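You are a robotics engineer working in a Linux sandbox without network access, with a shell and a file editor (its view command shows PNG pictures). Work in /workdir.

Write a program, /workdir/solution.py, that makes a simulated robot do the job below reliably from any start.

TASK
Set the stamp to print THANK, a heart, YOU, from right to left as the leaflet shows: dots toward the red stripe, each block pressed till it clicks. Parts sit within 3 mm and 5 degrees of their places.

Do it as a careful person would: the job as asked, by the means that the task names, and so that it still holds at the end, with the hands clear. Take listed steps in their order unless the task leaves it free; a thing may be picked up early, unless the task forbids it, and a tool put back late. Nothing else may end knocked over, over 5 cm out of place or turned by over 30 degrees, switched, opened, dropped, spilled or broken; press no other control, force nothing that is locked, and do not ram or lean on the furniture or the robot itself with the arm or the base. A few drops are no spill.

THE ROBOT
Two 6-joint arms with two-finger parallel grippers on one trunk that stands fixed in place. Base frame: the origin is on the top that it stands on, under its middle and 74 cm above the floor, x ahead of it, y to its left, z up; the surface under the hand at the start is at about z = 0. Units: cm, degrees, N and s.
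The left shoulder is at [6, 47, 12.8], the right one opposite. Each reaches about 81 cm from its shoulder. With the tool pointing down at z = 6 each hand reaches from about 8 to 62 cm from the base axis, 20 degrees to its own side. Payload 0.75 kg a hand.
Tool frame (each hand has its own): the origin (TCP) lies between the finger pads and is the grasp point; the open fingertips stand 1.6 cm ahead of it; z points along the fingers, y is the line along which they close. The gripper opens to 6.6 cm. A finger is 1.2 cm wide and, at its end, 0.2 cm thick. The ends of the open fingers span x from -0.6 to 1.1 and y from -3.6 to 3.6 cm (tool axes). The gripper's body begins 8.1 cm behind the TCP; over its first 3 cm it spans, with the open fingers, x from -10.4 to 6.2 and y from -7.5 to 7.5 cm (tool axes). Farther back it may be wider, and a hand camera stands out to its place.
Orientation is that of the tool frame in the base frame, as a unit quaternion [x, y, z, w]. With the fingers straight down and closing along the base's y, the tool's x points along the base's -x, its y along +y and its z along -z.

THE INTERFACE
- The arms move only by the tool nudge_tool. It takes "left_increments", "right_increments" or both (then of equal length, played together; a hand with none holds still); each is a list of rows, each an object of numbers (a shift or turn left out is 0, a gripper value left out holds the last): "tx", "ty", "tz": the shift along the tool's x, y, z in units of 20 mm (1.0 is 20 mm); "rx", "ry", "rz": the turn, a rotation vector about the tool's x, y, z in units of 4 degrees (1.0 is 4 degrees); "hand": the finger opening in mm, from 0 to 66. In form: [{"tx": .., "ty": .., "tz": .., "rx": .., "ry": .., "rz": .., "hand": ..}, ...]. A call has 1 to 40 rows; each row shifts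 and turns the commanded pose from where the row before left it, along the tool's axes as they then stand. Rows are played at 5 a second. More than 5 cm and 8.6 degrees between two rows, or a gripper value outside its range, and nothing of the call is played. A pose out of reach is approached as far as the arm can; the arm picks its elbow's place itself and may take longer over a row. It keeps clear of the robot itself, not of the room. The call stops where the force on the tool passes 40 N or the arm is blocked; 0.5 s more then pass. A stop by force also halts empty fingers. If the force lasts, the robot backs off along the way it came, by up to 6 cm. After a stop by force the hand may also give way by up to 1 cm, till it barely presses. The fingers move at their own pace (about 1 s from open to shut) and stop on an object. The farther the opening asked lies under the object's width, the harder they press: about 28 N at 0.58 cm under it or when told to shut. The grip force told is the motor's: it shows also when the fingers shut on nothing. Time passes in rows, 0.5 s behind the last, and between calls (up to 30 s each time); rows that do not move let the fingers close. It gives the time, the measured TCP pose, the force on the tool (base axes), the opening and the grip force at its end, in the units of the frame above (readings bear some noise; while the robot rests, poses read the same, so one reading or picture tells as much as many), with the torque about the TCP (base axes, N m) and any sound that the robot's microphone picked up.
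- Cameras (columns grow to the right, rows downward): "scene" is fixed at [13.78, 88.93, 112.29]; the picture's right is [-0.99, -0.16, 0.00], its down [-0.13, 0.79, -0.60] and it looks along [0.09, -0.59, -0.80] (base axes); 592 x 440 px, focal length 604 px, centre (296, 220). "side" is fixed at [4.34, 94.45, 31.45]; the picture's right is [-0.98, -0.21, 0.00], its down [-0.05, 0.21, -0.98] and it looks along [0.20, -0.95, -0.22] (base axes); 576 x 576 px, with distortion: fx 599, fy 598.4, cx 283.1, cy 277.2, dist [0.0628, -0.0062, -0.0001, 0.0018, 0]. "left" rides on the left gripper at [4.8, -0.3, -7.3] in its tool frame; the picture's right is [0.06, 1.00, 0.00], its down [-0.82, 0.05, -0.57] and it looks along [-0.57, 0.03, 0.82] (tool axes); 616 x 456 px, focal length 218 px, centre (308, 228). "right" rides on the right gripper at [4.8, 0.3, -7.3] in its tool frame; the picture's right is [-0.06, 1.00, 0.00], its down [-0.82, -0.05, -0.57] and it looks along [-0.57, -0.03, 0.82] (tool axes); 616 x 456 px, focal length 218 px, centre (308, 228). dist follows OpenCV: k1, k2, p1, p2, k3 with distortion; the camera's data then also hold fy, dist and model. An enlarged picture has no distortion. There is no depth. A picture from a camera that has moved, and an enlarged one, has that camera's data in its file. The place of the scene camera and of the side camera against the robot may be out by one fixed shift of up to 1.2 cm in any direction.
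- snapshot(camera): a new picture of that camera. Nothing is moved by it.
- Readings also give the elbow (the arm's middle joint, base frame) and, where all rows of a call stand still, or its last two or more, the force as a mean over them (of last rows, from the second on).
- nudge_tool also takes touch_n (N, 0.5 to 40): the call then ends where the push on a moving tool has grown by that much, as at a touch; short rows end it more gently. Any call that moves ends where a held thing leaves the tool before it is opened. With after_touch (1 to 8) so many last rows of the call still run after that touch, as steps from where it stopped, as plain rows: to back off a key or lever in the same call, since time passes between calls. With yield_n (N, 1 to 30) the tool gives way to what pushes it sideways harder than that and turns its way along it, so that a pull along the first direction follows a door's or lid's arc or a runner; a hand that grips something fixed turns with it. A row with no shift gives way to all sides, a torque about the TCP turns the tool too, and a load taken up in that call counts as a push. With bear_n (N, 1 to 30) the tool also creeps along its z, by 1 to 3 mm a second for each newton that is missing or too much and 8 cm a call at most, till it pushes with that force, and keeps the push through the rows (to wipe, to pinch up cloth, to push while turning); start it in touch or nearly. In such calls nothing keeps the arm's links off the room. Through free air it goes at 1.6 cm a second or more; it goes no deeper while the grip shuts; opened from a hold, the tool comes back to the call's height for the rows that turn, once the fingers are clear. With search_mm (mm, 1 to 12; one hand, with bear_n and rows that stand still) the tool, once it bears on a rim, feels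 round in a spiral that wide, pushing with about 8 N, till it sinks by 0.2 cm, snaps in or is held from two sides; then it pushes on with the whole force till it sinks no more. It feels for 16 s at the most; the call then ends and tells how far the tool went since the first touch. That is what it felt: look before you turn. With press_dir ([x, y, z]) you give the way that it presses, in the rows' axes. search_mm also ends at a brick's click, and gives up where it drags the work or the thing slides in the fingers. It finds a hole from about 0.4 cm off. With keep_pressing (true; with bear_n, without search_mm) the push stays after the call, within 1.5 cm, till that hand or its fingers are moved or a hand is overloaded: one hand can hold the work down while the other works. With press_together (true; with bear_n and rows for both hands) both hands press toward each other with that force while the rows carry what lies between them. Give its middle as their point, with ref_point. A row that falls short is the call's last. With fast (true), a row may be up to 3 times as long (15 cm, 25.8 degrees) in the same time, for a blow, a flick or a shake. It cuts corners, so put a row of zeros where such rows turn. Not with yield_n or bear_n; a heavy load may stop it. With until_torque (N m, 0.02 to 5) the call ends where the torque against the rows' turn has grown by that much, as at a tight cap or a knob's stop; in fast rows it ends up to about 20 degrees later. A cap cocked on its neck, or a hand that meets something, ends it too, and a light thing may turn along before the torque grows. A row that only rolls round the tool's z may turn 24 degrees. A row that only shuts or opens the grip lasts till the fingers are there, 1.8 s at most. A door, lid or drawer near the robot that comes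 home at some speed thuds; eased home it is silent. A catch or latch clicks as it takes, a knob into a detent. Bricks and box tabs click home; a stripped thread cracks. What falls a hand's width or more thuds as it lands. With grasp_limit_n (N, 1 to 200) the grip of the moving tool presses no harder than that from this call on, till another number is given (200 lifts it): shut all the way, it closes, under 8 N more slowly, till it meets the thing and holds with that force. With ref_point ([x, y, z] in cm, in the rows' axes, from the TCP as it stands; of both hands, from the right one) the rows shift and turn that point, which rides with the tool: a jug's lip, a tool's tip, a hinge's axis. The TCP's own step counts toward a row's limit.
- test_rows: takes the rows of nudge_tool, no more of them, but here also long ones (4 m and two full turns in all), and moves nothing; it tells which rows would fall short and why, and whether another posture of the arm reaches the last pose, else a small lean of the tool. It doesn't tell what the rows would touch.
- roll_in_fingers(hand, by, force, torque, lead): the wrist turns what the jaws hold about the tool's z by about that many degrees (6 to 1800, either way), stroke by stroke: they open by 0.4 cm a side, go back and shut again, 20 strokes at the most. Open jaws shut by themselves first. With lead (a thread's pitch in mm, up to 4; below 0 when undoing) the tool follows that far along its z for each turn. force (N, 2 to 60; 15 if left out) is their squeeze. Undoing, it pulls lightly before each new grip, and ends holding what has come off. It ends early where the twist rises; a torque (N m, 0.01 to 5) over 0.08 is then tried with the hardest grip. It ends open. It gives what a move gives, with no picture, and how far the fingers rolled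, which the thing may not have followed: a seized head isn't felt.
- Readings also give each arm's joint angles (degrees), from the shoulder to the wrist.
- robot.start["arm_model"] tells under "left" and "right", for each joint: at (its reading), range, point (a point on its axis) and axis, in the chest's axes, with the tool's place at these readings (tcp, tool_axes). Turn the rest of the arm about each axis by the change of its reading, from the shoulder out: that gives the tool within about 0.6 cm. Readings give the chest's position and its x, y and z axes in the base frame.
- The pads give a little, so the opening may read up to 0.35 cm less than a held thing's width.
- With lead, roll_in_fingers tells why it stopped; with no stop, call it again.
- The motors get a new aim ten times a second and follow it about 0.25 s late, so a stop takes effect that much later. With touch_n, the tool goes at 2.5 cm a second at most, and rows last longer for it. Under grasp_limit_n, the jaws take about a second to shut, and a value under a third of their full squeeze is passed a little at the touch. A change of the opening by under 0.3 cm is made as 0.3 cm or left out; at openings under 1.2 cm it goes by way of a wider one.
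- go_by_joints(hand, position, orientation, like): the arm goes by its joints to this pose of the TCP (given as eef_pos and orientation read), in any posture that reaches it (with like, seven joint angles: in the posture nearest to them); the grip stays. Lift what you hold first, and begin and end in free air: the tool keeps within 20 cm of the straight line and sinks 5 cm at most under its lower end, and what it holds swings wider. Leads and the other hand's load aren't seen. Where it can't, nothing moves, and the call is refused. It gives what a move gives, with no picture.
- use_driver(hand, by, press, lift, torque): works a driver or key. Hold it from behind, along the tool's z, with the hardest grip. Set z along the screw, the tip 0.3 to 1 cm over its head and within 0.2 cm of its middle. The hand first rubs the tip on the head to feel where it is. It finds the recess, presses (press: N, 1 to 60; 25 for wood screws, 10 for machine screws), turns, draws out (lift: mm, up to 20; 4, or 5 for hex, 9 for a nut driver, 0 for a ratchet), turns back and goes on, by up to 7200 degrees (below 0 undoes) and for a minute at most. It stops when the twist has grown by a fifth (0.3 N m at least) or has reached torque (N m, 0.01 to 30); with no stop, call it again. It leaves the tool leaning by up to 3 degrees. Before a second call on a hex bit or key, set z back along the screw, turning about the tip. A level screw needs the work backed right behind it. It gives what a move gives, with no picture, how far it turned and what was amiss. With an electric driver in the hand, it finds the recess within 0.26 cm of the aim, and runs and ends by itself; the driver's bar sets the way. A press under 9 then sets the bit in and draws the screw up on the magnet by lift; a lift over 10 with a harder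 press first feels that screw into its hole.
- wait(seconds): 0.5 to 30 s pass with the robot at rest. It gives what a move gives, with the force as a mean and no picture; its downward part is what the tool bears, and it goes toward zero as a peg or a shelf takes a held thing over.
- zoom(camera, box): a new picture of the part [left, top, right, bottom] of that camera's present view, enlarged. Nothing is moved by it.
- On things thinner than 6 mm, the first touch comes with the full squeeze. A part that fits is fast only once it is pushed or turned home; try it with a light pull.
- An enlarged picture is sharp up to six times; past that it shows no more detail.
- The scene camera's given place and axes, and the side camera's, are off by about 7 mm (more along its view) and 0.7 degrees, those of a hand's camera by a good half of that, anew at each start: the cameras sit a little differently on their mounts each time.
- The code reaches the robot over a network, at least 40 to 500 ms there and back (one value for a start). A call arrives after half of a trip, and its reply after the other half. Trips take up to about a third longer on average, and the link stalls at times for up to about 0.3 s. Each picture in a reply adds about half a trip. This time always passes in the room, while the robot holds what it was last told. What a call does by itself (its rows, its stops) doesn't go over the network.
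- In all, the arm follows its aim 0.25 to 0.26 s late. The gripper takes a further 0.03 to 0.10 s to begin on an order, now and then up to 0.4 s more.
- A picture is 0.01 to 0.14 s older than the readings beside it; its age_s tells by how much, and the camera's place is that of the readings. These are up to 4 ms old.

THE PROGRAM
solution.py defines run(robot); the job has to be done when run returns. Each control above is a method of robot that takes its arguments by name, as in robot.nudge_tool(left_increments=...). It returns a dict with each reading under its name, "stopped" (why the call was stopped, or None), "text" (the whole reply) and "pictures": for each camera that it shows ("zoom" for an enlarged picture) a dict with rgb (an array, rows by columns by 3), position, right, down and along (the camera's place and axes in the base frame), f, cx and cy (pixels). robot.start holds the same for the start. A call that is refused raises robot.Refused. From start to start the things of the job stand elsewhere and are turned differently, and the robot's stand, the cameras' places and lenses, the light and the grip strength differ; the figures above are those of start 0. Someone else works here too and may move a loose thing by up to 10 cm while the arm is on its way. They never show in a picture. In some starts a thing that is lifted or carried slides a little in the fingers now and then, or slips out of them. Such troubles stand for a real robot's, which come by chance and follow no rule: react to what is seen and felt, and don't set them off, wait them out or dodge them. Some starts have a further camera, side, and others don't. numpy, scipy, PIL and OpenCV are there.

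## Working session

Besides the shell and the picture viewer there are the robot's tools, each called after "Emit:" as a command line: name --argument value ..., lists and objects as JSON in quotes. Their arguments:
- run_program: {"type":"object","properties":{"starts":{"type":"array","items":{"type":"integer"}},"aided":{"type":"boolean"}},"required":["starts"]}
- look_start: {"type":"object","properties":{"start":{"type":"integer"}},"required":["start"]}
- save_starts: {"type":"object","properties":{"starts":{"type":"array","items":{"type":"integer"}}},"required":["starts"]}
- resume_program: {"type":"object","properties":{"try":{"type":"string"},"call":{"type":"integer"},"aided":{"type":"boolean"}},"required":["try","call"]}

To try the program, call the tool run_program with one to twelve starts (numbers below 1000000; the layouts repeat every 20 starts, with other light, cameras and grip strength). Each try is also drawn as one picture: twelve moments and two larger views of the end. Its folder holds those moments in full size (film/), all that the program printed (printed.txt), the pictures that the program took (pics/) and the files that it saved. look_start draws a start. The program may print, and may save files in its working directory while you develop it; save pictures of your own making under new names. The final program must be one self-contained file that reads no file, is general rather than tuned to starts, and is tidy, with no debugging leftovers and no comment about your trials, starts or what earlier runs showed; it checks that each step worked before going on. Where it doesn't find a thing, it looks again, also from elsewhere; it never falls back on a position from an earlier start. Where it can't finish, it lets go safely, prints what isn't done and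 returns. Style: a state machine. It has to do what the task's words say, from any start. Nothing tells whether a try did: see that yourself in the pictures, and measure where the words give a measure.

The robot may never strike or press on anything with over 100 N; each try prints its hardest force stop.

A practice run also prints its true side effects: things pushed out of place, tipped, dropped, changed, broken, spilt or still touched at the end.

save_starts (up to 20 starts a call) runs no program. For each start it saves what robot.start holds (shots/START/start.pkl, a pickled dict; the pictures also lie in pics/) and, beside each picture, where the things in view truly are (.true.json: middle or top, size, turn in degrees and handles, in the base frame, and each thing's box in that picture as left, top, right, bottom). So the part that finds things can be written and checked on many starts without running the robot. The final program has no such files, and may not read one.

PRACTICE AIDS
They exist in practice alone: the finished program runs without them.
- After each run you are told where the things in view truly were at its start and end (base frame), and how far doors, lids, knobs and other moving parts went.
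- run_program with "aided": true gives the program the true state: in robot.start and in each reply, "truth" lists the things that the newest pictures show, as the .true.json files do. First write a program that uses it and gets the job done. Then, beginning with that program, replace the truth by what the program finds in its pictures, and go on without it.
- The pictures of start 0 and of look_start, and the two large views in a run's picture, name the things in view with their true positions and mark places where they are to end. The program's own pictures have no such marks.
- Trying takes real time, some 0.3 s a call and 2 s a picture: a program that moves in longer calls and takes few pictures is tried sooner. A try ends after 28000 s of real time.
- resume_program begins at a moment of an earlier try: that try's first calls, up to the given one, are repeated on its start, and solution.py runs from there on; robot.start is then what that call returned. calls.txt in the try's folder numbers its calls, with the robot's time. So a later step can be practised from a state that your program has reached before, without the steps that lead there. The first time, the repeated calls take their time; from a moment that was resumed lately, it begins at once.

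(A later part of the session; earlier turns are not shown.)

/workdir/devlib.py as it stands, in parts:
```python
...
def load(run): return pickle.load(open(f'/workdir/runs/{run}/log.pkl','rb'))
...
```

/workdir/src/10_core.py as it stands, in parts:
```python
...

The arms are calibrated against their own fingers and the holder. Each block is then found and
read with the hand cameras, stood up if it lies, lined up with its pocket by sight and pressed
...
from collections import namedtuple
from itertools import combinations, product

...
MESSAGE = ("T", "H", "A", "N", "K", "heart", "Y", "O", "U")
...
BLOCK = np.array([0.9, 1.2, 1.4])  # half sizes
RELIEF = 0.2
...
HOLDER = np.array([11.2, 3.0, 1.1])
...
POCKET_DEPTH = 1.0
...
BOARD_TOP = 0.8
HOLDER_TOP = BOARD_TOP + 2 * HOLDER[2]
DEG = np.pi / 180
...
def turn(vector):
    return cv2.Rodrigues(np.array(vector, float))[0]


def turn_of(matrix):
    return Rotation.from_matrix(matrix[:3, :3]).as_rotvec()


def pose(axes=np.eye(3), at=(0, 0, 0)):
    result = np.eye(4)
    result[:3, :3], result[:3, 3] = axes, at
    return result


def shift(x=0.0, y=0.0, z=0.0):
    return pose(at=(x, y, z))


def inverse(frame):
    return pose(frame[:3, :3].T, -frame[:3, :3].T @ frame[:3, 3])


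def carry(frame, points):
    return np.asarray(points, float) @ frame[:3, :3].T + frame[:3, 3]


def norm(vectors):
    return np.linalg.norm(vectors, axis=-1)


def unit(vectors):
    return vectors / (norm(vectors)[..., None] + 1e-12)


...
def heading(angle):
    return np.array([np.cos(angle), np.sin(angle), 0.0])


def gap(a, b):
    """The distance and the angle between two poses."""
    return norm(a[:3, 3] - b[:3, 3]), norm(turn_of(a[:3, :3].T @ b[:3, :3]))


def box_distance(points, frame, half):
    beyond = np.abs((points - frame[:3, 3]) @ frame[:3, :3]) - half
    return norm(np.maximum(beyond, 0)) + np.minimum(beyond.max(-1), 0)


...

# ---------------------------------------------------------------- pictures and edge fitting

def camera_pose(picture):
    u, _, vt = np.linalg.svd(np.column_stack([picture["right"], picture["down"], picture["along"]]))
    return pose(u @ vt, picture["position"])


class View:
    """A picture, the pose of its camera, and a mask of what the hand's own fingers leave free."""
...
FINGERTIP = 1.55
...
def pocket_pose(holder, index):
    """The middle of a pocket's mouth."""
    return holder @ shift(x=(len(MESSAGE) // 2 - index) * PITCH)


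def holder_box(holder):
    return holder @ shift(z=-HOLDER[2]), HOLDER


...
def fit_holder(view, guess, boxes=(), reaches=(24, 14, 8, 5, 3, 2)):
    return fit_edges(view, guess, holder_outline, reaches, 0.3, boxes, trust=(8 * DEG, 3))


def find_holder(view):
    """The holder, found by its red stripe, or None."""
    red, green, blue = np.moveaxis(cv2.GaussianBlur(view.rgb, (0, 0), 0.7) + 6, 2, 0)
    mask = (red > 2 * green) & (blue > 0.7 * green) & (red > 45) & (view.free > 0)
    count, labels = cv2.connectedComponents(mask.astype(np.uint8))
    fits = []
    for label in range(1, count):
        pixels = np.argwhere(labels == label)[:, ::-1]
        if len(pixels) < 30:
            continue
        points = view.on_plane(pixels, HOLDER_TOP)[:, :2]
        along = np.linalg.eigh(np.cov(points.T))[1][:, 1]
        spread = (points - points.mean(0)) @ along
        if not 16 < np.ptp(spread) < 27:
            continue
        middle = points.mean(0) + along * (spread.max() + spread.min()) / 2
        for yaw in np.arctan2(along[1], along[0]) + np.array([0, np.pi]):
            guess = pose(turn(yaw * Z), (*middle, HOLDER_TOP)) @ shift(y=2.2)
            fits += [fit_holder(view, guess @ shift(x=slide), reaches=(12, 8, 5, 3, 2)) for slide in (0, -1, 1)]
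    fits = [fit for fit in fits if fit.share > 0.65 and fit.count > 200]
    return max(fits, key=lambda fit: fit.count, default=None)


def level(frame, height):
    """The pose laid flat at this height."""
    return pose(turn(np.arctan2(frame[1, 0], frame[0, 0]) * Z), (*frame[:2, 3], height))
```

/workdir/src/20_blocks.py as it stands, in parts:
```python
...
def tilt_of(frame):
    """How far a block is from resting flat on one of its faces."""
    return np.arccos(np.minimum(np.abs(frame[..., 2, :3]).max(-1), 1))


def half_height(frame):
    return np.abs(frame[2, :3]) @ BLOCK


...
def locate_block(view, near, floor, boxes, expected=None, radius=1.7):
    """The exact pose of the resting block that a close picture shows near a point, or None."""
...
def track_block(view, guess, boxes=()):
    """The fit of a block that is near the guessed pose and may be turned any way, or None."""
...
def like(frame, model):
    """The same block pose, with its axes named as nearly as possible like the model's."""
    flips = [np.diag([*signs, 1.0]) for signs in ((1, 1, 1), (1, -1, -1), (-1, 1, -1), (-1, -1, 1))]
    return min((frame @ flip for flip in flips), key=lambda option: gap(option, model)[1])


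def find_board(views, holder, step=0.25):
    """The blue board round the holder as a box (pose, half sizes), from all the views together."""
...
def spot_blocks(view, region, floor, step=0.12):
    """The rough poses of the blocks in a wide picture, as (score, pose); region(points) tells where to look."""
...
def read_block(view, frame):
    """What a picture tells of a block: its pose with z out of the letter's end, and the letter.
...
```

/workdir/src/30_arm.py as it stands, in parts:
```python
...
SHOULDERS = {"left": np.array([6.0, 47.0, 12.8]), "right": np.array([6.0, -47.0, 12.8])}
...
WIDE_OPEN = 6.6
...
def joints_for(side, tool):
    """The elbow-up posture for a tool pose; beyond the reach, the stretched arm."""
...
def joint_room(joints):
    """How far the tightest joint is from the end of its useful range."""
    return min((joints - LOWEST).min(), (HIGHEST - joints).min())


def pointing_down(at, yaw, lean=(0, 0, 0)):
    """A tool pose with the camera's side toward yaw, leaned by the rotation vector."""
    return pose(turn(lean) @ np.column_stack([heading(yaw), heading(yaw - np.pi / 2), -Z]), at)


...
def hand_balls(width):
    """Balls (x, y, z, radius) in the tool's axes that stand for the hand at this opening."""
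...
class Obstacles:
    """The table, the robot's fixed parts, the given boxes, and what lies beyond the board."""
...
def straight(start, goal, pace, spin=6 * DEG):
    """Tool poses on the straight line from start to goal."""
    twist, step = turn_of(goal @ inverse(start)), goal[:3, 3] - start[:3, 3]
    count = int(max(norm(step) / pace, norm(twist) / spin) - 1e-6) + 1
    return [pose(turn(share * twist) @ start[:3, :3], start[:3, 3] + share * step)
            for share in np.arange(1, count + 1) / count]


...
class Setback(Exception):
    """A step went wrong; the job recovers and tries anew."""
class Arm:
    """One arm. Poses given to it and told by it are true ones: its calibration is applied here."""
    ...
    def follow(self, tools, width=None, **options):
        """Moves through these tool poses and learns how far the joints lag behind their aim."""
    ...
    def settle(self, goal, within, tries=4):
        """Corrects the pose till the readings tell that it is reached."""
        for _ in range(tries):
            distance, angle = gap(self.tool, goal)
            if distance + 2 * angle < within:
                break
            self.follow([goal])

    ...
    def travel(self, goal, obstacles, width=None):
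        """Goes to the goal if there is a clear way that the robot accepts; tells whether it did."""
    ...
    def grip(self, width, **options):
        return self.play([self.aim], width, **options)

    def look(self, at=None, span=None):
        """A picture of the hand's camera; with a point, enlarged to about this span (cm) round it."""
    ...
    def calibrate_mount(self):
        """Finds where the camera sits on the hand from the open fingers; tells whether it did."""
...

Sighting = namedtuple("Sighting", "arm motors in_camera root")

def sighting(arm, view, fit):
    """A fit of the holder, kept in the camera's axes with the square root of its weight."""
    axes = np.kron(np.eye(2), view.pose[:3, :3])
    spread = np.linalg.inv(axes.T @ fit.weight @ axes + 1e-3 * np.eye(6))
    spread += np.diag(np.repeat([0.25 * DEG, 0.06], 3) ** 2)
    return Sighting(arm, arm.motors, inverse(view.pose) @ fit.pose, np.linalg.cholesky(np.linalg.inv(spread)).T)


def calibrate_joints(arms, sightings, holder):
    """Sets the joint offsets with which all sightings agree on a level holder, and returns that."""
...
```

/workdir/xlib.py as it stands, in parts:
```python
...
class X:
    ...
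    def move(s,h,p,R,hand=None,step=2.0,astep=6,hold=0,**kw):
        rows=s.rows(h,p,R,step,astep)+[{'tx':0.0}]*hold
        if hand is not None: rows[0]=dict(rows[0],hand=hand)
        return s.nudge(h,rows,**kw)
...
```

```bash
cd /workdir; cat > src/40_plan.py <<'E'


# ---------------------------------------------------------------- planning how to move a block

GRIP_X = 0.2  # where a block's middle is held, across the fingers
APPROACH, LIFT = 4.0, 3.5
UPRIGHT, LYING = (np.eye(3),), (turn(np.pi / 2 * Y), turn(-np.pi / 2 * Y))

# held is the block's pose in the tool's axes, span its size between the fingers.
Grasp = namedtuple("Grasp", "arm held span opening cost")


def block_box(frame):
    return frame, BLOCK + RELIEF * Z


def stands(frame):
    return frame[2, 2] > 0.85


def ease(arm, tool):
    """A cost that grows where the arm is stretched, folded or near a joint's end; infinite beyond."""
    joints = joints_for(arm.side, tool) - arm.offsets
    room = joint_room(joints) / DEG
    return np.inf if room < 1 else 2 * np.exp(-room / 12) + 0.3 * abs(joints[3])


def clearance_cost(arm, tools, balls, obstacles):
    """A cost for having the hand at all these poses; infinite where it can't be."""
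    cost = max(ease(arm, tool) for tool in tools)
    if cost == np.inf:
        return cost
    floor, things = np.min([obstacles.room(arm.side, tool, balls) for tool in tools], axis=0)
    return np.inf if floor < -0.1 or things < 0.25 else cost + 2 * np.exp(-things / 0.7) + np.exp(-(floor + 0.1) / 0.3)


def grasps(arm, frame, obstacles, leans, closings=(1, 0, 2), depth=1.4):
    """The ways to take a block: closing along one of its axes, with the tool leaned about that."""
    found = []
    for closing, side, lean in product(closings, (1, -1), leans):
        axis = side * frame[:3, closing]
        if abs(axis[2]) > 0.45:
            continue
        ahead = turn(lean * DEG * axis) @ unit(axis * axis[2] - Z)
        middle, span = frame[:3, 3] + (closing == 2) * RELIEF / 2 * frame[:3, 2], 2 * BLOCK[closing] + (closing == 2) * RELIEF
        tool = pose(np.column_stack([np.cross(axis, ahead), axis, ahead]), middle) @ shift(-GRIP_X, 0, -depth)
        tools = (tool, tool @ shift(z=-APPROACH), shift(z=LIFT) @ tool)
        cost, opening = min((clearance_cost(arm, tools, hand_balls(span + spare), obstacles) + 1 / spare, span + spare)
                            for spare in (2.0, 1.2, 0.7))
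        if cost < np.inf:
            found.append(Grasp(arm, inverse(tool) @ frame, span, opening, cost + (closing == 2)))
    return found


def free_spots(board, obstacles):
    """Points on the board with room round them, and how much."""
    frame, half = board
    spots = carry(frame, [(x, y, half[2]) for x, y in product(np.arange(2.5 - half[0], half[0] - 2.4, 2.0),
                                                              np.arange(2.5 - half[1], half[1] - 2.4, 2.0))])
    room = obstacles.things(spots + 1.5 * Z)
    return spots[room > 2.6], room[room > 2.6]


def resting_places(grasp, stances, spots, obstacles):
    """Poses in which the hand can put the block down, spot by spot, as (cost, pose)."""
    balls, to_tool = hand_balls(grasp.span + 1.4), inverse(grasp.held)
    turned = [pose(turn(yaw * Z) @ stance, half_height(stance) * Z) for stance in stances
              for yaw in np.arange(0, 360, 15) * DEG if (stance @ to_tool[:3, 2])[2] < -np.cos(56 * DEG)]
    for spot in spots if turned else ():
        options = []
        for frame in sorted((shift(*spot) @ frame for frame in turned), key=lambda frame: ease(grasp.arm, frame @ to_tool))[:8]:
            tool = frame @ to_tool
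            options.append((clearance_cost(grasp.arm, (tool, tool @ shift(z=-APPROACH), shift(z=LIFT) @ tool), balls, obstacles), frame))
        yield from sorted((option for option in options if option[0] < np.inf), key=lambda option: option[0])[:4]


def viewpoints(arm, target, directions, obstacles):
    """Tool poses from which the camera sees a point clearly, each from one of the given directions."""
    balls = hand_balls(WIDE_OPEN)
    for direction in directions:
        azimuth, slope = np.arctan2(direction[1], direction[0]), np.arccos(direction[2])
        ray = target + np.linspace(0.5, 14, 16)[:, None] * direction
        if obstacles.things(ray).min() < 0.3 or obstacles.floor(ray).min() < 0.3:
            continue
        for distance, lean in product((19, 25, 32, 40), (0, 15 * DEG, -15 * DEG)):
            tool = pointing_down(0, azimuth) @ pose(turn(-lean * Y))
            tool[:3, 3] = target + distance * direction - tool[:3, :3] @ arm.mount[:3, 3]
            if 5 * DEG < slope - lean < 60 * DEG and arm.reaches(tool, 3 * DEG) and min(obstacles.room(arm.side, tool, balls)) > 3:
                yield direction, tool
                break


def looking_from(azimuth, elevation):
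    return np.cos(elevation * DEG) * heading(azimuth) + np.sin(elevation * DEG) * Z
E
cat > src/50_job.py <<'E'


# ---------------------------------------------------------------- the job

class Block:
    """What is known of a loose block."""

    def __init__(self, frame):
        self.pose = frame
        self.letter = None
        self.end_known = False  # whether the pose's z is known to point out of the letter
        self.examined = False

    @property
    def at(self):
        return self.pose[:3, 3]


class Job:
    """The state machine: each state is a method that does one step and returns the next state."""

    def __init__(self, robot):
        self.robot = robot
        self.arms = [Arm(robot, side) for side in SHOULDERS]
        self.arm = None  # the arm at work; the other is parked
        self.holder = self.board = None
        self.blocks = []
        self.home = 0  # how many blocks are in their pockets
        self.block = self.grasp = self.goal = None
        self.surveys = self.setbacks = 0
        self.chance = np.random.default_rng(0)

    # ------------------------------------------------------------ what is where

    def seat(self, index):
        """The pose of a block that is home in this pocket."""
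        return pocket_pose(self.holder, index) @ shift(z=BLOCK[2] - POCKET_DEPTH)

    def set_boxes(self):
        return [block_box(self.seat(index)) for index in range(self.home)]

    def obstacles(self, without=None):
        if self.board is None:
            return Obstacles([(shift(30, 0, 2), np.array([40, 60, 2.0]))])
        loose = [block_box(block.pose) for block in self.blocks if block is not without]
        return Obstacles([holder_box(self.holder)] + self.set_boxes() + loose, self.board)

    def floor(self, points):
        """The height of what a block at these points would rest on."""
        def over(frame, half):
            return (np.abs(carry(inverse(frame), points)[..., :2]) < half[:2]).all(-1)
        return np.where(over(self.holder, HOLDER), HOLDER_TOP, BOARD_TOP * over(*self.board))

    def screens(self, without=None):
        """The boxes that may hide a block's edges."""
        return self.obstacles(without).boxes + [(shift(z=-0.3) @ self.board[0], self.board[1])]

    def nearest_arm(self, point):
        return min(self.arms, key=lambda arm: norm(SHOULDERS[arm.side] - point))

    def note_blocks(self, view, near=None, least=0.0):
        """Adds the blocks that a wide picture shows and that weren't known. Tells whether there were any."""
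        fixed, count = Obstacles(self.set_boxes(), self.board), len(self.blocks)
        frame, half = self.board

        def region(points):
            wanted = box_distance(points, frame, half) < 22 if near is None else norm(points - near) < 9
            return wanted & (fixed.things(points + Z) > 0.3) & (points[:, 0] > -8)

        for score, found in spot_blocks(view, region, self.floor):
            if score > least and all(norm(found[:3, 3] - block.at) > 1.8 for block in self.blocks) \
                    and fixed.things(found[None, :3, 3])[0] > 0.6:
                self.blocks.append(Block(found))
                dbg('new block', score, found[:3, 3])
        return len(self.blocks) > count

    def note_holder(self, view):
        """Fits the holder where it was or, failing that, anywhere in the picture."""
        fit = fit_holder(view, self.holder, self.set_boxes())
        return fit if fit.share > 0.75 and fit.count > 150 else find_holder(view, self.set_boxes())

    # ------------------------------------------------------------ moving about

    def park(self, arm):
        resting = pointing_down(SHOULDERS[arm.side] * (1, 0.9, 0) + (26, 0, 24), np.pi)
        if not arm.travel(resting, self.obstacles(), WIDE_OPEN):
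            raise Setback(f"the {arm.side} arm has no way back to its rest")

    def use(self, arm):
        if self.arm not in (None, arm):
            self.park(self.arm)
        self.arm = arm

    def go(self, tool, width=None):
        return self.arm.travel(tool, self.obstacles(self.block if self.arm.held is not None else None), width)

    # ------------------------------------------------------------ states: getting to know the scene

    def prepare(self):
        """Parks the arms and finds how each camera sits on its hand."""
        for arm in self.arms:
            self.park(arm)
            for yaw in (0, 40, -40):
                if arm.travel(arm.tool @ pose(turn(yaw * DEG * Z)), self.obstacles()) and arm.calibrate_mount():
                    break
        return self.seek_holder

    def seek_holder(self):
        picture = self.robot.snapshot(camera="scene")["pictures"]["scene"]
        fit = find_holder(View(picture, camera_pose(picture)), self.set_boxes() if self.home else ())
        for arm, (x, y), yaw in product(self.arms, ((20, 0.3), (32, 0.4)), (np.pi, 0.5, -0.5)):
            if fit is None:
                self.use(arm)
                if self.go(pointing_down((x, y * SHOULDERS[arm.side][1], 24), yaw), WIDE_OPEN):
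                    fit = find_holder(arm.look())
        if fit is None:
            raise Setback("the holder isn't in sight")
        self.holder = level(fit.pose, HOLDER_TOP)
        return self.survey if self.board else self.calibrate

    def calibrate(self):
        """Looks at the holder from many sides, and finds from that how far the joints' readings are out."""
        sightings = []
        for arm in self.arms:
            self.use(arm)
            for tool in calibration_poses(arm, self.holder, self.obstacles()):
                if not self.go(tool, WIDE_OPEN):
                    continue
                view, own = arm.look(), sum(seen.arm is arm for seen in sightings)
                fit = (find_holder(view) if own < 2 else None) or self.note_holder(view)
                if fit is None:
                    continue
                if own >= 3 and (gap(fit.pose, self.holder)[0] > 2 or gap(fit.pose, self.holder)[1] > 6 * DEG):
                    self.holder = level(fit.pose, HOLDER_TOP)
                    return self.calibrate
                sightings.append(sighting(arm, view, fit))
                self.holder = calibrate_joints(self.arms, sightings, self.holder)
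            if sum(seen.arm is arm for seen in sightings) < 4:
                raise Setback(f"the {arm.side} camera saw the holder too seldom")
        dbg('calibrated', [arm.offsets / DEG for arm in self.arms], self.holder[:3, 3], turn_of(self.holder) / DEG)
        return self.survey

    def survey(self):
        """Looks over the whole table from above, from new places each time."""
        views = []
        for arm in sorted(self.arms, key=lambda arm: arm is not self.arm):
            self.use(arm)
            outward = np.sign(SHOULDERS[arm.side][1])
            for x, y, yaw in ((22, 14, 180), (36, 18, 180), (36, 38, 180), (27, 27, 110), (14, 18, 180), (20, 20, 20)):
                for stray in (2 * min(self.surveys, 2), 4, 6):
                    offset = self.chance.uniform(-stray, stray, 3)
                    tool = pointing_down((x + offset[0], outward * y + offset[1], 23), (outward * yaw + 8 * offset[2]) * DEG)
                    tool = tool @ pose(turn(12 * DEG * Y))
                    if arm.reaches(tool) and min(self.obstacles().room(arm.side, tool, arm.balls())) > 2 and self.go(tool, WIDE_OPEN):
                        views.append(arm.look())
                        break
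        self.surveys += 1
        for view in views:
            fit = self.note_holder(view)
            if fit is not None:
                self.holder = level(fit.pose, HOLDER_TOP)
        self.board = self.board or find_board(views, self.holder)
        if self.board is None:
            raise Setback("the board isn't in sight")
        for least in (0.7, 0.55, 0.42 if self.surveys < 3 else 0.0):
            for view in views:
                self.note_blocks(view, least=least)
        return self.choose

    def choose(self):
        """Picks what to do next: read a block, move the one that is due, or search on."""
        if self.home == len(MESSAGE):
            return self.finish
        new = [block for block in self.blocks if not block.examined]
        if new:
            self.block = min(new, key=lambda block: norm(block.at - self.arm.tool[:3, 3]) + 100 * (self.nearest_arm(block.at) is not self.arm))
            return self.examine
        due = [block for block in self.blocks if block.letter == MESSAGE[self.home]]
        if due:
            self.block = due[0]
            return self.plan
        raise Setback('not found')

    def sides_to_see(self, block, tried):
        """Directions from which the letter may show, the likeliest first, without those tried."""
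        end = block.pose[:3, 2]
        if abs(end[2]) > 0.7:
            toward = SHOULDERS[self.nearest_arm(block.at).side] - block.at
            sides = [looking_from(np.arctan2(toward[1], toward[0]) + azimuth * DEG, 62) for azimuth in (0, 60, -60, 120, -120, 180)]
        else:
            ends = np.arctan2(end[1], end[0]) + np.pi * np.arange(1 if block.end_known else 2)
            sides = [looking_from(way + azimuth * DEG, elevation)
                     for elevation, azimuth, way in product((42, 52, 32, 62), (18, -18, 0, 38, -38), ends)]
        return [side for side in sides if all(side @ other < np.cos(15 * DEG) for other in tried)]

    def look_closely(self, block, tried):
        """An enlarged picture of the block from a side not tried yet, or None."""
        for arm in sorted(self.arms, key=lambda arm: arm is not self.nearest_arm(block.at)):
            for side, tool in viewpoints(arm, block.at + 0.3 * Z, self.sides_to_see(block, tried), self.obstacles(block)):
                self.use(arm)
                if self.go(tool, WIDE_OPEN):
                    tried.append(side)
                    return arm.look(block.at, 9)
        return None

    def update(self, block, view):
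        """Takes the block's pose, and its letter if that shows, from a close picture. Tells whether it is there."""
        frame = locate_block(view, block.at, self.floor, self.screens(block), block.pose)
        if frame is None or any(norm(frame[:3, 3] - other.at) < 1.2 for other in self.blocks if other is not block and other.examined):
            dbg('   view', view.n, 'nothing at', block.at)
            return False
        frame, reading = like(frame, block.pose), read_block(view, frame)
        if gap(frame, block.pose)[1] > 35 * DEG:
            block.letter, block.end_known = None, False
        block.pose = frame
        if reading is not None and (reading.letter or reading.pose[:3, 2] @ frame[:3, 2] < 0):
            block.pose, block.letter = reading.pose, reading.letter
        block.end_known |= reading is not None
        for other in self.blocks:
            if other is not block and other.letter and other.letter == block.letter:
                other.letter, other.examined = None, False
        dbg('   view', view.n, block.letter, block.at, block.pose[:3, 2], 'tilt %.0f' % (tilt_of(block.pose) / DEG), reading and reading.letter)
        return True

    def examine(self):
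        """Looks at a block from several sides till its letter is read; forgets it if it isn't there."""
        block, tried, hits, misses = self.block, [], 0, 0
        while len(tried) < 6 and misses < 2 + hits:
            view = self.look_closely(block, tried)
            if view is None:
                break
            if not self.update(block, view):
                misses += 1
            elif block.letter:
                misses = 0
                break
            else:
                hits += 1
        block.examined = True
        if misses > hits:
            self.blocks.remove(block)
        return self.choose

    # ------------------------------------------------------------ states: moving a block

    def pocket_grasps(self, frame):
        """The ways to take a standing block with which it can go straight into its pocket."""
        seat, obstacles, found = self.seat(self.home), self.obstacles(self.block), []
        for arm in self.arms:
            for grasp in grasps(arm, frame, obstacles, leans=(0,), closings=(1,), depth=FINGERTIP + 0.3):
                tool = seat @ inverse(grasp.held)
                sight = 0.0 if tool[:3, 0] @ seat[:3, 0] < 0 else 1.0  # set blocks would hide the pocket
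                cost = grasp.cost + sight + 2 * max(ease(arm, tool), ease(arm, shift(z=4) @ tool))
                if cost < np.inf and norm((tool[:3, 3] - SHOULDERS[arm.side])[:2]) < 54:
                    found.append(grasp._replace(cost=cost))
        return found

    def leads_on(self, frame):
        """Whether a block put down in this pose could be taken a step further."""
        if stands(frame):
            return min((grasp.cost for grasp in self.pocket_grasps(frame)), default=np.inf) < 4
        return any(grasps(arm, frame, self.obstacles(self.block), (45, -45), closings=(1,)) for arm in self.arms)

    def place_for(self, grasp, stances, onward=True):
        """The best (cost, pose) in which to put the block down, or None."""
        obstacles, pocket = self.obstacles(self.block), self.seat(self.home)[:3, 3]
        spots, room = free_spots(self.board, obstacles)
        reaches = [norm((spots - SHOULDERS[arm.side])[:, :2]) for arm in (grasp.arm, self.nearest_arm(pocket))]
        costs = 3 * np.exp(-room / 2.5) + 0.01 * norm(spots - self.block.at) + self.chance.uniform(0, 0.2, len(spots))
        costs += sum(0.15 * np.maximum(np.abs(reach - 39) - 10, 0) for reach in reaches)
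        places = resting_places(grasp, stances, spots[np.argsort(costs)[:25]], obstacles)
        return min(islice((place for place in places if not onward or self.leads_on(place[1])), 6),
                   key=lambda place: place[0], default=None)

    def plan(self):
        """Finds the next move of the block: into its pocket, else upright, else lying in a better place."""
        frame, obstacles = self.block.pose, self.obstacles(self.block)

        def ranked(options):
            return sorted(options, key=lambda grasp: grasp.cost + self.chance.uniform(0, 0.1 + 0.3 * min(self.setbacks, 4)))

        if stands(frame) and tilt_of(frame) < 8 * DEG and self.block.letter:
            for self.grasp in ranked(self.pocket_grasps(frame)):
                self.goal = None
                return self.pick
        level_leans, turning_leans = (0, 15, -15, 30, -30), (45, -45, 38, -38, 52, -52)
        options = [(UPRIGHT, level_leans)] if stands(frame) else [(UPRIGHT, turning_leans)] * self.block.end_known
        for stances, leans in options + [(LYING, level_leans), (LYING, turning_leans)]:
            ways = ranked([grasp for arm in self.arms for grasp in grasps(arm, frame, obstacles, leans)])
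            places = ((grasp, self.place_for(grasp, stances)) for grasp in ways)
            moves = list(islice(((grasp, place) for grasp, place in places if place), 3))
            if moves:
                self.grasp, (_, self.goal) = min(moves, key=lambda move: move[0].cost + move[1][0])
                return self.pick
        raise Setback(f"no way to take the {MESSAGE[self.home]} block was found")

    def pick(self):
        """Closes in on the block by sight, takes it and lifts it."""
        block, (arm, held, span, opening, _) = self.block, self.grasp
        planned, letter = block.pose, block.letter
        dbg('pick', letter, arm.side, 'lean %.0f' % (np.arccos(-(planned @ inverse(held))[2, 2]) / DEG), span, opening, self.grasp.cost, 'goal', None if self.goal is None else self.goal[:3, 3])
        self.use(arm)
        if not self.go(planned @ inverse(held) @ shift(z=-APPROACH), WIDE_OPEN):
            raise Setback("there is no clear way to the block")
        if not self.update(block, arm.look(block.at, 9)):
            block.examined = False
            return self.choose
        crowded = self.note_blocks(arm.look(), block.at, least=0.55)
        if crowded or block.letter != letter or gap(block.pose, planned)[0] > 1 or gap(block.pose, planned)[1] > 10 * DEG:
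            return self.choose
        tool = self.steady(block.pose) @ inverse(held)
        arm.follow(straight(arm.tool, tool @ shift(z=-2.4), 1.0), opening)
        fit = track_block(arm.look(block.at, 7), block.pose, self.screens(block))
        if fit is None or gap(fit.pose, block.pose)[0] > 0.8:
            arm.follow([tool @ shift(z=-APPROACH)])
            block.examined = False
            return self.choose
        dbg('   near', (fit.pose - block.pose)[:3, 3], gap(fit.pose, block.pose)[1] / DEG, fit.share)
        block.pose = fit.pose
        tool = self.steady(block.pose) @ inverse(held)
        arm.follow(straight(arm.tool, tool, 0.5))
        arm.settle(tool, 0.15)
        dbg('   at', (inverse(tool) @ arm.tool)[:3, 3])
        arm.grip(0)
        dbg('   gripped', arm.width)
        if not span - 0.5 < arm.width < span + 0.25:
            arm.grip(opening)
            arm.follow(straight(arm.tool, tool @ shift(z=-APPROACH), 1.0))
            block.examined = False
            raise Setback("the fingers didn't close on the block")
        arm.held = inverse(arm.tool) @ block.pose
        arm.follow(straight(arm.tool, shift(z=LIFT) @ tool, 0.8))
        self.check_hold()
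        return self.put_down if self.goal is not None else self.insert

    @staticmethod
    def steady(frame):
        """A pose as it was seen, laid flat if it is nearly so."""
        up = np.abs(frame[2, :3]).argmax()
        lean = np.cross(frame[:3, up] * np.sign(frame[2, up]), Z)
        return pose(turn(lean) @ frame[:3, :3], frame[:3, 3]) if norm(lean) < 6 * DEG else frame

    def check_hold(self):
        """Looks how the block sits in the fingers."""
        arm = self.arm
        view = arm.look(carry(arm.tool, arm.held[:3, 3]), 6)
        fit = track_block(view, arm.tool @ arm.held) if arm.width > self.grasp.span - 0.5 else None
        if fit is None:
            raise Setback("the block isn't in the fingers as it should be")
        held = inverse(arm.tool) @ fit.pose
        dbg('   held', view.n, held[:3, 3], 'moved', (held - arm.held)[:3, 3], turn_of(held @ inverse(arm.held)) / DEG, fit.share, fit.count)
        arm.held = held

    def put_down(self):
        """Carries the block to its goal on the board and lets go of it."""
        arm, block = self.arm, self.block
        if not self.go(shift(z=LIFT) @ self.goal @ inverse(arm.held)):
            raise Setback("there is no clear way to put the block down")
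        self.check_hold()
        tool = self.goal @ inverse(arm.held)
        arm.follow(straight(arm.tool, shift(z=0.6) @ tool, 0.8))
        arm.follow(straight(arm.tool, tool, 0.2))
        arm.settle(tool, 0.15, tries=2)
        dbg('   down', (arm.tool - tool)[:3, 3])
        block.pose, arm.held = self.goal, None
        arm.grip(self.grasp.span + 1.4)
        arm.follow(straight(arm.tool, arm.tool @ shift(z=-APPROACH), 0.7))
        arm.grip(WIDE_OPEN)
        block.examined = self.update(block, arm.look(block.at, 9))
        return self.choose

    def insert(self):
        return None

    def finish(self):
        return None


def run(robot):
    job = Job(robot)
    state = job.prepare
    while state is not None:
        state = state()
E
python3 - <<'E'
p='/workdir/src/30_arm.py'; s=open(p).read()
s=s.replace('''Sighting = namedtuple(''','''def calibration_poses(arm, holder, obstacles):
    """Tool poses that show the holder to an arm's camera with its joints in many postures."""
    toward = holder[:3, 3] - SHOULDERS[arm.side]
    bearing = np.arctan2(toward[1], toward[0])
    for distance, yaw, lean_way, lean, short in ((18, 40, 0, 0, -2), (24, 90, 0, 0, 4), (20, 130, 90, 30, 0), (17, 180, 0, 20, 3),
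                                                 (30, 180, 0, 20, 0), (20, 230, -90, 30, 0), (17, 270, 0, 0, 3), (24, 320, 0, 0, -2)):
        tool = pointing_down(0, bearing + yaw * DEG, turn((bearing + lean_way * DEG) * Z) @ (-lean * DEG * Y))
        for shorter in (0, 3, 6):
            eye = holder[:3, 3] - (short + shorter) * heading(bearing) - distance * tool[:3, :3] @ (-0.27, 0, 0.96)
            tool[:3, 3] = eye - tool[:3, :3] @ arm.mount[:3, 3]
            if arm.reaches(tool) and min(obstacles.room(arm.side, tool, arm.balls())) > 3:
                yield tool
                break


Sighting = namedtuple(''')
open(p,'w').write(s)
p='/workdir/src/10_core.py'; s=open(p).read()
s=s.replace("from itertools import combinations, product","from itertools import combinations, islice, product")
s=s.replace("def find_holder(view):","def find_holder(view, boxes=()):")
s=s.replace("            fits += [fit_holder(view, guess @ shift(x=slide), reaches=(12, 8, 5, 3, 2)) for slide in (0, -1, 1)]","            fits += [fit_holder(view, guess @ shift(x=slide), boxes, (12, 8, 5, 3, 2)) for slide in (0, -1, 1)]")
open(p,'w').write(s)
E
cat > src/dev.py <<'E'


# ================================================================ DEV ONLY
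import pickle as _pickle, time as _time, traceback as _tb, builtins as _bi, inspect as _inspect, base64 as _b64
np.set_printoptions(precision=2, suppress=True, linewidth=200)
_LOG = dict(calls=[], views=[], states=[])
_txt = open('dev.txt', 'w', buffering=1)
def dbg(*a):
    _bi.print(f"[{len(_LOG['calls'])} {_LOG.get('clock', 0):.0f}s]", *[round(float(x), 2) if isinstance(x, (float, np.floating)) else x for x in a], file=_txt)
def print(*a):
    dbg('PRINT', *a); _LOG.setdefault('printed', []).append(' '.join(map(str, a)))
class _Rec:
    def __init__(s, r): s._r = r; s.start = r.start; s.Refused = r.Refused; _LOG['truth'] = {}; s._truth(r.start)
    def _truth(s, r):
        for t in r.get('truth') or []: _LOG['truth'][t['name']] = t
    def __getattr__(s, n):
        def f(**k):
            try: r = getattr(s._r, n)(**k)
            except s.Refused as e:
                dbg('REFUSED', n, e); raise
            s._truth(r); _LOG['clock'] = r.get('clock', _LOG.get('clock', 0))
            _LOG['calls'].append((n, k, {a: b for a, b in r.items() if a not in ('pictures', 'truth')}))
            if n not in ('snapshot', 'zoom'):
                extra = [l for l in r['text'].split('\n') if not l.startswith(('left_', 'right_', 'chest', 'clock', 'right joints', 'left joints', 'truth'))]
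                if (r['stopped'] or extra) and not (n == 'test_rows' and 'short' not in r['text']): dbg('  <', n, r['stopped'], str(extra)[:400])
            return r
        return f
def truth(name):
    for k, t in _LOG['truth'].items():
        if k.startswith(name) or k.startswith('letter ' + name.lower() + ' '): return t
_look = Arm.look
def _look2(self, *a, **k):
    v = _look(self, *a, **k); v.n = len(_LOG['views'])
    _LOG['views'].append(dict(n=v.n, call=len(_LOG['calls']), side=self.side, png=cv2.imencode('.jpg', v.rgb.astype(np.uint8), [1, 98, cv2.IMWRITE_JPEG_SAMPLING_FACTOR, cv2.IMWRITE_JPEG_SAMPLING_FACTOR_444])[1], pose=v.pose.copy(), f=v.f, centre=v.centre, tool=self.tool, width=self.width,
        doubt=self.mount_doubt, held=self.held, motors=self.motors, mount=self.mount, by=_inspect.stack()[1].function, truth=dict(_LOG['truth']), tag=_LOG.get('tag'), state=len(_LOG['states']) - 1))
    return v
Arm.look = _look2
def _freeze(job):
    ix = lambda x, L: next((i for i, y in enumerate(L) if y is x), None)
    d = {k: v for k, v in job.__dict__.items() if k not in ('robot', 'arms', 'arm', 'blocks', 'block', 'grasp')}
    return _pickle.dumps(dict(d=d, arms=[{k: v for k, v in a.__dict__.items() if k not in ('robot', 'lens')} for a in job.arms], lens=[(a.lens.f, a.lens.centre, a.lens.size) for a in job.arms], arm=ix(job.arm, job.arms),
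        blocks=[b.__dict__ for b in job.blocks], block=ix(job.block, job.blocks), grasp=job.grasp and (ix(job.grasp.arm, job.arms),) + tuple(job.grasp[1:])))
def _thaw(blob, robot):
    s = _pickle.loads(blob); job = Job.__new__(Job); job.__dict__.update(s['d']); job.robot = robot; job.arms = []; job.blocks = []
    for d, (f, c, size) in zip(s['arms'], s['lens']):
        a = Arm.__new__(Arm); a.__dict__.update(d); a.robot = robot; job.arms.append(a)
        a.lens = View(dict(rgb=np.zeros((size[1], size[0], 3)), f=f, cx=c[0] + .5, cy=c[1] + .5), a.mount)
    for d in s['blocks']:
        b = Block(None); b.__dict__.update(d); job.blocks.append(b)
    job.arm = None if s['arm'] is None else job.arms[s['arm']]; job.block = None if s['block'] is None else job.blocks[s['block']]
    job.grasp = s['grasp'] and Grasp(job.arms[s['grasp'][0]], *s['grasp'][1:])
    return job
def _wrap_state(name):
    f = getattr(Job, name)
    def g(self, *a, **k):
        if _inspect.stack()[1].function in ('run', 'work'):
            _LOG['states'].append((len(_LOG['calls']), name, _freeze(self)))
            if name != 'choose': dbg('==', len(_LOG['states']) - 1, name)
        try: return f(self, *a, **k)
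        except Setback as e:
            dbg('SETBACK', name, e); raise
    g.__name__ = name; setattr(Job, name, g)
for _n in ('prepare seek_holder calibrate survey choose examine plan pick put_down insert press inspect recover finish set_aside line_up enter').split():
    if hasattr(Job, _n): _wrap_state(_n)
_run = run
def run(robot):
    t = _time.time(); c = _time.process_time()
    try:
        if 'RESUME' in globals():
            def work():
                job = _thaw(_b64.b64decode(RESUME[1]), _Rec(robot)); state = getattr(job, RESUME[0])
                if hasattr(job, 'work'): return job.work(state)
                while state is not None: state = state()
            work()
        else: _run(_Rec(robot))
    except Exception:
        dbg(_tb.format_exc()); _bi.print('CRASH', _tb.format_exc()[-300:])
    _pickle.dump(_LOG, open('log.pkl', 'wb'))
    _bi.print(f"real {_time.time() - t:.0f} cpu {_time.process_time() - c:.0f} views {len(_LOG['views'])}", ' | '.join(_LOG.get('printed', []))[-500:])
E
cat > build.py <<'E'
"""python3 build.py [final] [x.py ...] [run:state]"""
import sys,glob,re,pickle,base64
src=''.join(open(f).read() for f in sorted(glob.glob('/workdir/src/[0-9]*.py')))
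args=sys.argv[1:]
if 'final' in args:
    src=''.join(l for l in src.splitlines(True) if not l.lstrip().startswith('dbg('))
else:
    for a in args:
        if a.endswith('.py'): src+='\n'+open(a).read()
        else:
            run,k=a.split(':'); call,name,blob=pickle.load(open(f'/workdir/runs/{run}/log.pkl','rb'))['states'][int(k)]
            src+=f'\nRESUME=({name!r},{base64.b64encode(blob)!r})\n'; print('resume',run,'call',call,name)
    src+=open('/workdir/src/dev.py').read()
compile(src,'solution.py','exec'); open('/workdir/solution.py','w').write(src); print(len(src.splitlines()),'lines')
E
python3 build.py; python3 -m pyflakes solution.py 2>&1 | head; head -5 runs/005_start9/calls.txt | cut -c1-150
```

```text
1502 lines
python3.13: No module named pyflakes
1 0.1 s snapshot
2 0.5 s snapshot
3 0.8 s test_rows
4 3.1 s nudge_tool
5 3.3 s snapshot
```

Emit:
run_program --starts '[9,3,1,0]' --aided true

```text
start 9: the program ran to its end; ended at 560 s after 310 calls; force stops 0; side effects: type t is still touched; picture: runs/006_start9/film.png
truly, at the start (base frame, cm): letter a block middle [27.5, 20.7, 2.3], turned -90.0 degrees; heart type block middle [32.0, 8.3, 1.7], turned -93.0 degrees; letter k block middle [10.2, 17.2, 0.9], turned 86.0 degrees; letter n block middle [13.3, 1.6, 1.3], turned -105.0 degrees; letter h block middle [30.9, -25.9, 1.7], turned 24.0 degrees; letter o block middle [31.9, -31.6, 1.7], turned -55.0 degrees; letter t block middle [28.6, -39.1, 1.7], turned 91.0 degrees; letter u block middle [17.0, -25.3, 1.7], turned 166.0 degrees; letter y block middle [22.9, -40.8, 1.7], turned -103.0 degrees; letter v block middle [20.0, -29.5, 2.3], turned -90.0 degrees; brown type holder middle [23.0, -7.0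, 1.9], turned -90.0 degrees; blue project board middle [31.5, -7.0, 0.4], turned -90.0 degrees; stamp leaflet middle [59.5, -15.8, 13.3], turned -91.0 degrees; letter e block middle [27.5, 15.5, 2.3], turned -90.0 degrees
truly, at the end (base frame, cm): letter a block middle [27.5, 20.7, 2.3], turned -90.0 degrees; heart type block middle [32.0, 8.3, 1.7], turned -93.0 degrees; letter k block middle [10.2, 17.2, 0.9], turned 86.0 degrees; letter n block middle [13.3, 1.6, 1.2], turned -105.0 degrees; letter h block middle [30.9, -25.9, 1.7], turned 24.0 degrees; letter o block middle [31.9, -31.6, 1.7], turned -54.0 degrees; letter t block middle [37.8, -39.3, 5.7], turned -76.0 degrees; letter u block middle [17.0, -25.3, 1.7], turned 166.0 degrees; letter y block middle [22.9, -40.8, 1.7], turned -103.0 degrees; letter v block middle [20.0, -29.5, 2.3], turned -90.0 degrees; stamp leaflet middle [59.5, -15.8, 13.3], turned -91.0 degrees; blue project board middle [31.5, -7.0, 0.4], turned -90.0 degrees; letter e block middle [27.5, 15.5, 2.3], turned -90.0 degrees; brown type holder middle [23.0, -7.0, 1.9], turned -90.0 degrees; letter l block middle [20.0, 15.5, 2.3], turned -90.0 degrees
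real 478 cpu 76 views 98

start 3: the program ran to its end; ended at 429 s after 252 calls; force stops 0; side effects: type t is still touched; picture: runs/006_start3/film.png
truly, at the start (base frame, cm): letter a block middle [22.5, 25.7, 2.3], turned -90.0 degrees; heart type block middle [22.5, 15.3, 2.3], turned -90.0 degrees; letter k block middle [5.0, 24.4, 0.9], turned -180.0 degrees; letter n block middle [6.0, 8.0, 0.9], turned -158.0 degrees; letter h block middle [26.5, -14.3, 1.7], turned -10.0 degrees; letter o block middle [26.9, -26.7, 1.7], turned 12.0 degrees; letter t block middle [29.1, -32.8, 1.7], turned 91.0 degrees; letter u block middle [17.6, -20.2, 1.7], turned -58.0 degrees; letter y block middle [10.6, -29.0, 1.7], turned -176.0 degrees; blue project board middle [26.5, -2.0, 0.4], turned -90.0 degrees; stamp leaflet middle [56.7, -3.9, 13.3], turned -94.0 degrees; brown type holder middle [18.0, -2.0, 1.9], turned -90.0 degrees; letter e block middle [22.5, 20.5, 2.3], turned -90.0 degrees; letter v block middle [15.0, -24.5, 2.3], turned -90.0 degrees; letter l block middle [15.0, 20.5, 2.3], turned -90.0 degrees
truly, at the end (base frame, cm): letter a block middle [22.5, 25.7, 2.3], turned -90.0 degrees; heart type block middle [22.5, 15.3, 2.3], turned -90.0 degrees; letter k block middle [5.0, 24.4, 0.9], turned -180.0 degrees; letter n block middle [6.0, 8.0, 0.9], turned -158.0 degrees; letter h block middle [26.5, -14.3, 1.7], turned -10.0 degrees; letter o block middle [26.9, -26.7, 1.7], turned 12.0 degrees; letter t block middle [34.3, -35.0, 5.7], turned 105.0 degrees; letter u block middle [17.6, -20.2, 1.7], turned -57.0 degrees; letter y block middle [10.6, -29.0, 1.7], turned -176.0 degrees; letter v block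 middle [15.0, -24.5, 2.3], turned -90.0 degrees; letter e block middle [22.5, 20.5, 2.3], turned -90.0 degrees; blue project board middle [26.5, -2.0, 0.4], turned -90.0 degrees; letter l block middle [15.0, 20.5, 2.3], turned -90.0 degrees; brown type holder middle [18.0, -2.0, 1.9], turned -90.0 degrees; stamp leaflet middle [56.7, -3.9, 13.3], turned -94.0 degrees
real 395 cpu 66 views 80

start 1: the program ran to its end; ended at 431 s after 222 calls; force stops 0; side effects: none; picture: runs/006_start1/film.png
truly, at the start (base frame, cm): letter a block middle [22.5, 30.7, 2.3], turned -90.0 degrees; heart type block middle [22.5, 20.3, 2.3], turned -90.0 degrees; letter k block middle [5.1, 31.3, 0.9], turned -156.0 degrees; letter n block middle [8.0, 20.1, 0.9], turned -158.0 degrees; letter h block middle [25.3, -9.6, 1.7], turned 43.0 degrees; letter o block middle [24.7, -21.2, 1.7], turned -179.0 degrees; letter t block middle [22.8, -30.2, 1.7], turned 115.0 degrees; letter u block middle [6.9, -11.3, 0.9], turned -175.0 degrees; letter y block middle [9.4, -23.2, 1.5], turned -180.0 degrees; blue project board middle [26.5, 3.0, 0.4], turned -90.0 degrees; letter v block middle [15.0, -19.5, 2.3], turned -90.0 degrees; letter e block middle [22.5, 25.5, 2.3], turned -90.0 degrees; brown type holder middle [18.0, 3.0, 1.9], turned -90.0 degrees; stamp leaflet middle [55.8, -1.0, 13.3], turned -93.0 degrees; letter l block middle [15.0, 25.5, 2.3], turned -90.0 degrees
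truly, at the end (base frame, cm): letter a block middle [22.5, 30.7, 2.3], turned -90.0 degrees; heart type block middle [22.5, 20.3, 2.3], turned -90.0 degrees; letter k block middle [5.1, 31.3, 0.9], turned -156.0 degrees; letter n block middle [8.0, 20.1, 0.9], turned -158.0 degrees; letter h block middle [25.3, -9.6, 1.7], turned 43.0 degrees; letter o block middle [24.7, -21.2, 1.7], turned -179.0 degrees; letter t block middle [32.1, -29.4, 1.7], turned -91.0 degrees; letter u block middle [6.9, -11.3, 0.9], turned -175.0 degrees; letter y block middle [9.4, -23.2, 1.5], turned -180.0 degrees; letter v block middle [15.0, -19.5, 2.3], turned -90.0 degrees; letter e block middle [22.5, 25.5, 2.3], turned -90.0 degrees; letter l block middle [15.0, 25.5, 2.3], turned -90.0 degrees; blue project board middle [26.5, 3.0, 0.4], turned -90.0 degrees; brown type holder middle [18.0, 3.0, 1.9], turned -90.0 degrees
CRASH t))
          ~~~~^^^^^^^^^^^^^
  File "solution.py", line 1423, in run
    state = state()
  File "solution.py", line 1482, in g
    try: return f(self, *a, **k)
                ~^^^^^^^^^^^^^^^
  File "solution.py", line 1222, in choose
    raise Setback('not found')
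<run_path>.Setback: not found

real 384 cpu 68 views 70

start 0: the program ran to its end; ended at 465 s after 234 calls; force stops 0; side effects: type t is still touched; picture: runs/006_start0/film.png
truly, at the start (base frame, cm): letter a block middle [35.1, 37.9, 1.7], turned 106.0 degrees; heart type block middle [32.5, 25.3, 2.3], turned -90.0 degrees; letter k block middle [20.5, 42.1, 1.7], turned -161.0 degrees; letter n block middle [28.5, 25.0, 1.7], turned -57.0 degrees; letter h block middle [34.0, -5.6, 1.7], turned 142.0 degrees; letter o block middle [32.5, -14.5, 2.3], turned -90.0 degrees; letter t block middle [32.5, -19.7, 2.3], turned -90.0 degrees; letter u block middle [15.6, -3.3, 0.9], turned 14.0 degrees; letter y block middle [15.3, -20.7, 0.9], turned -148.0 degrees; letter e block middle [32.5, 30.5, 2.3], turned -90.0 degrees; brown type holder middle [28.0, 8.0, 1.9], turned -90.0 degrees; letter v block middle [25.0, -14.5, 2.3], turned -90.0 degrees; blue project board middle [36.5, 8.0, 0.4], turned -90.0 degrees; letter l block middle [25.0, 30.5, 2.3], turned -90.0 degrees; stamp leaflet middle [66.9, 2.6, 13.3], turned -90.0 degrees
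truly, at the end (base frame, cm): letter a block middle [35.1, 37.9, 1.7], turned 105.0 degrees; heart type block middle [32.5, 25.3, 2.3], turned -90.0 degrees; letter k block middle [20.5, 42.1, 1.7], turned -161.0 degrees; letter n block middle [28.5, 25.0, 1.7], turned -56.0 degrees; letter h block middle [34.0, -5.6, 1.7], turned 142.0 degrees; letter o block middle [32.5, -14.5, 2.3], turned -90.0 degrees; letter t block middle [32.5, -20.0, 5.7], turned -90.0 degrees; letter u block middle [15.6, -3.3, 0.9], turned 14.0 degrees; letter y block middle [15.3, -20.7, 0.9], turned -148.0 degrees; letter v block middle [25.0, -14.5, 2.3], turned -90.0 degrees; letter e block middle [32.5, 30.5, 2.3], turned -90.0 degrees; letter l block middle [25.0, 30.5, 2.3], turned -90.0 degrees; brown type holder middle [28.0, 8.0, 1.9], turned -90.0 degrees; blue project board middle [36.5, 8.0, 0.4], turned -90.0 degrees; stamp leaflet middle [66.9, 2.6, 13.3], turned -90.0 degrees
real 412 cpu 75 views 75
```

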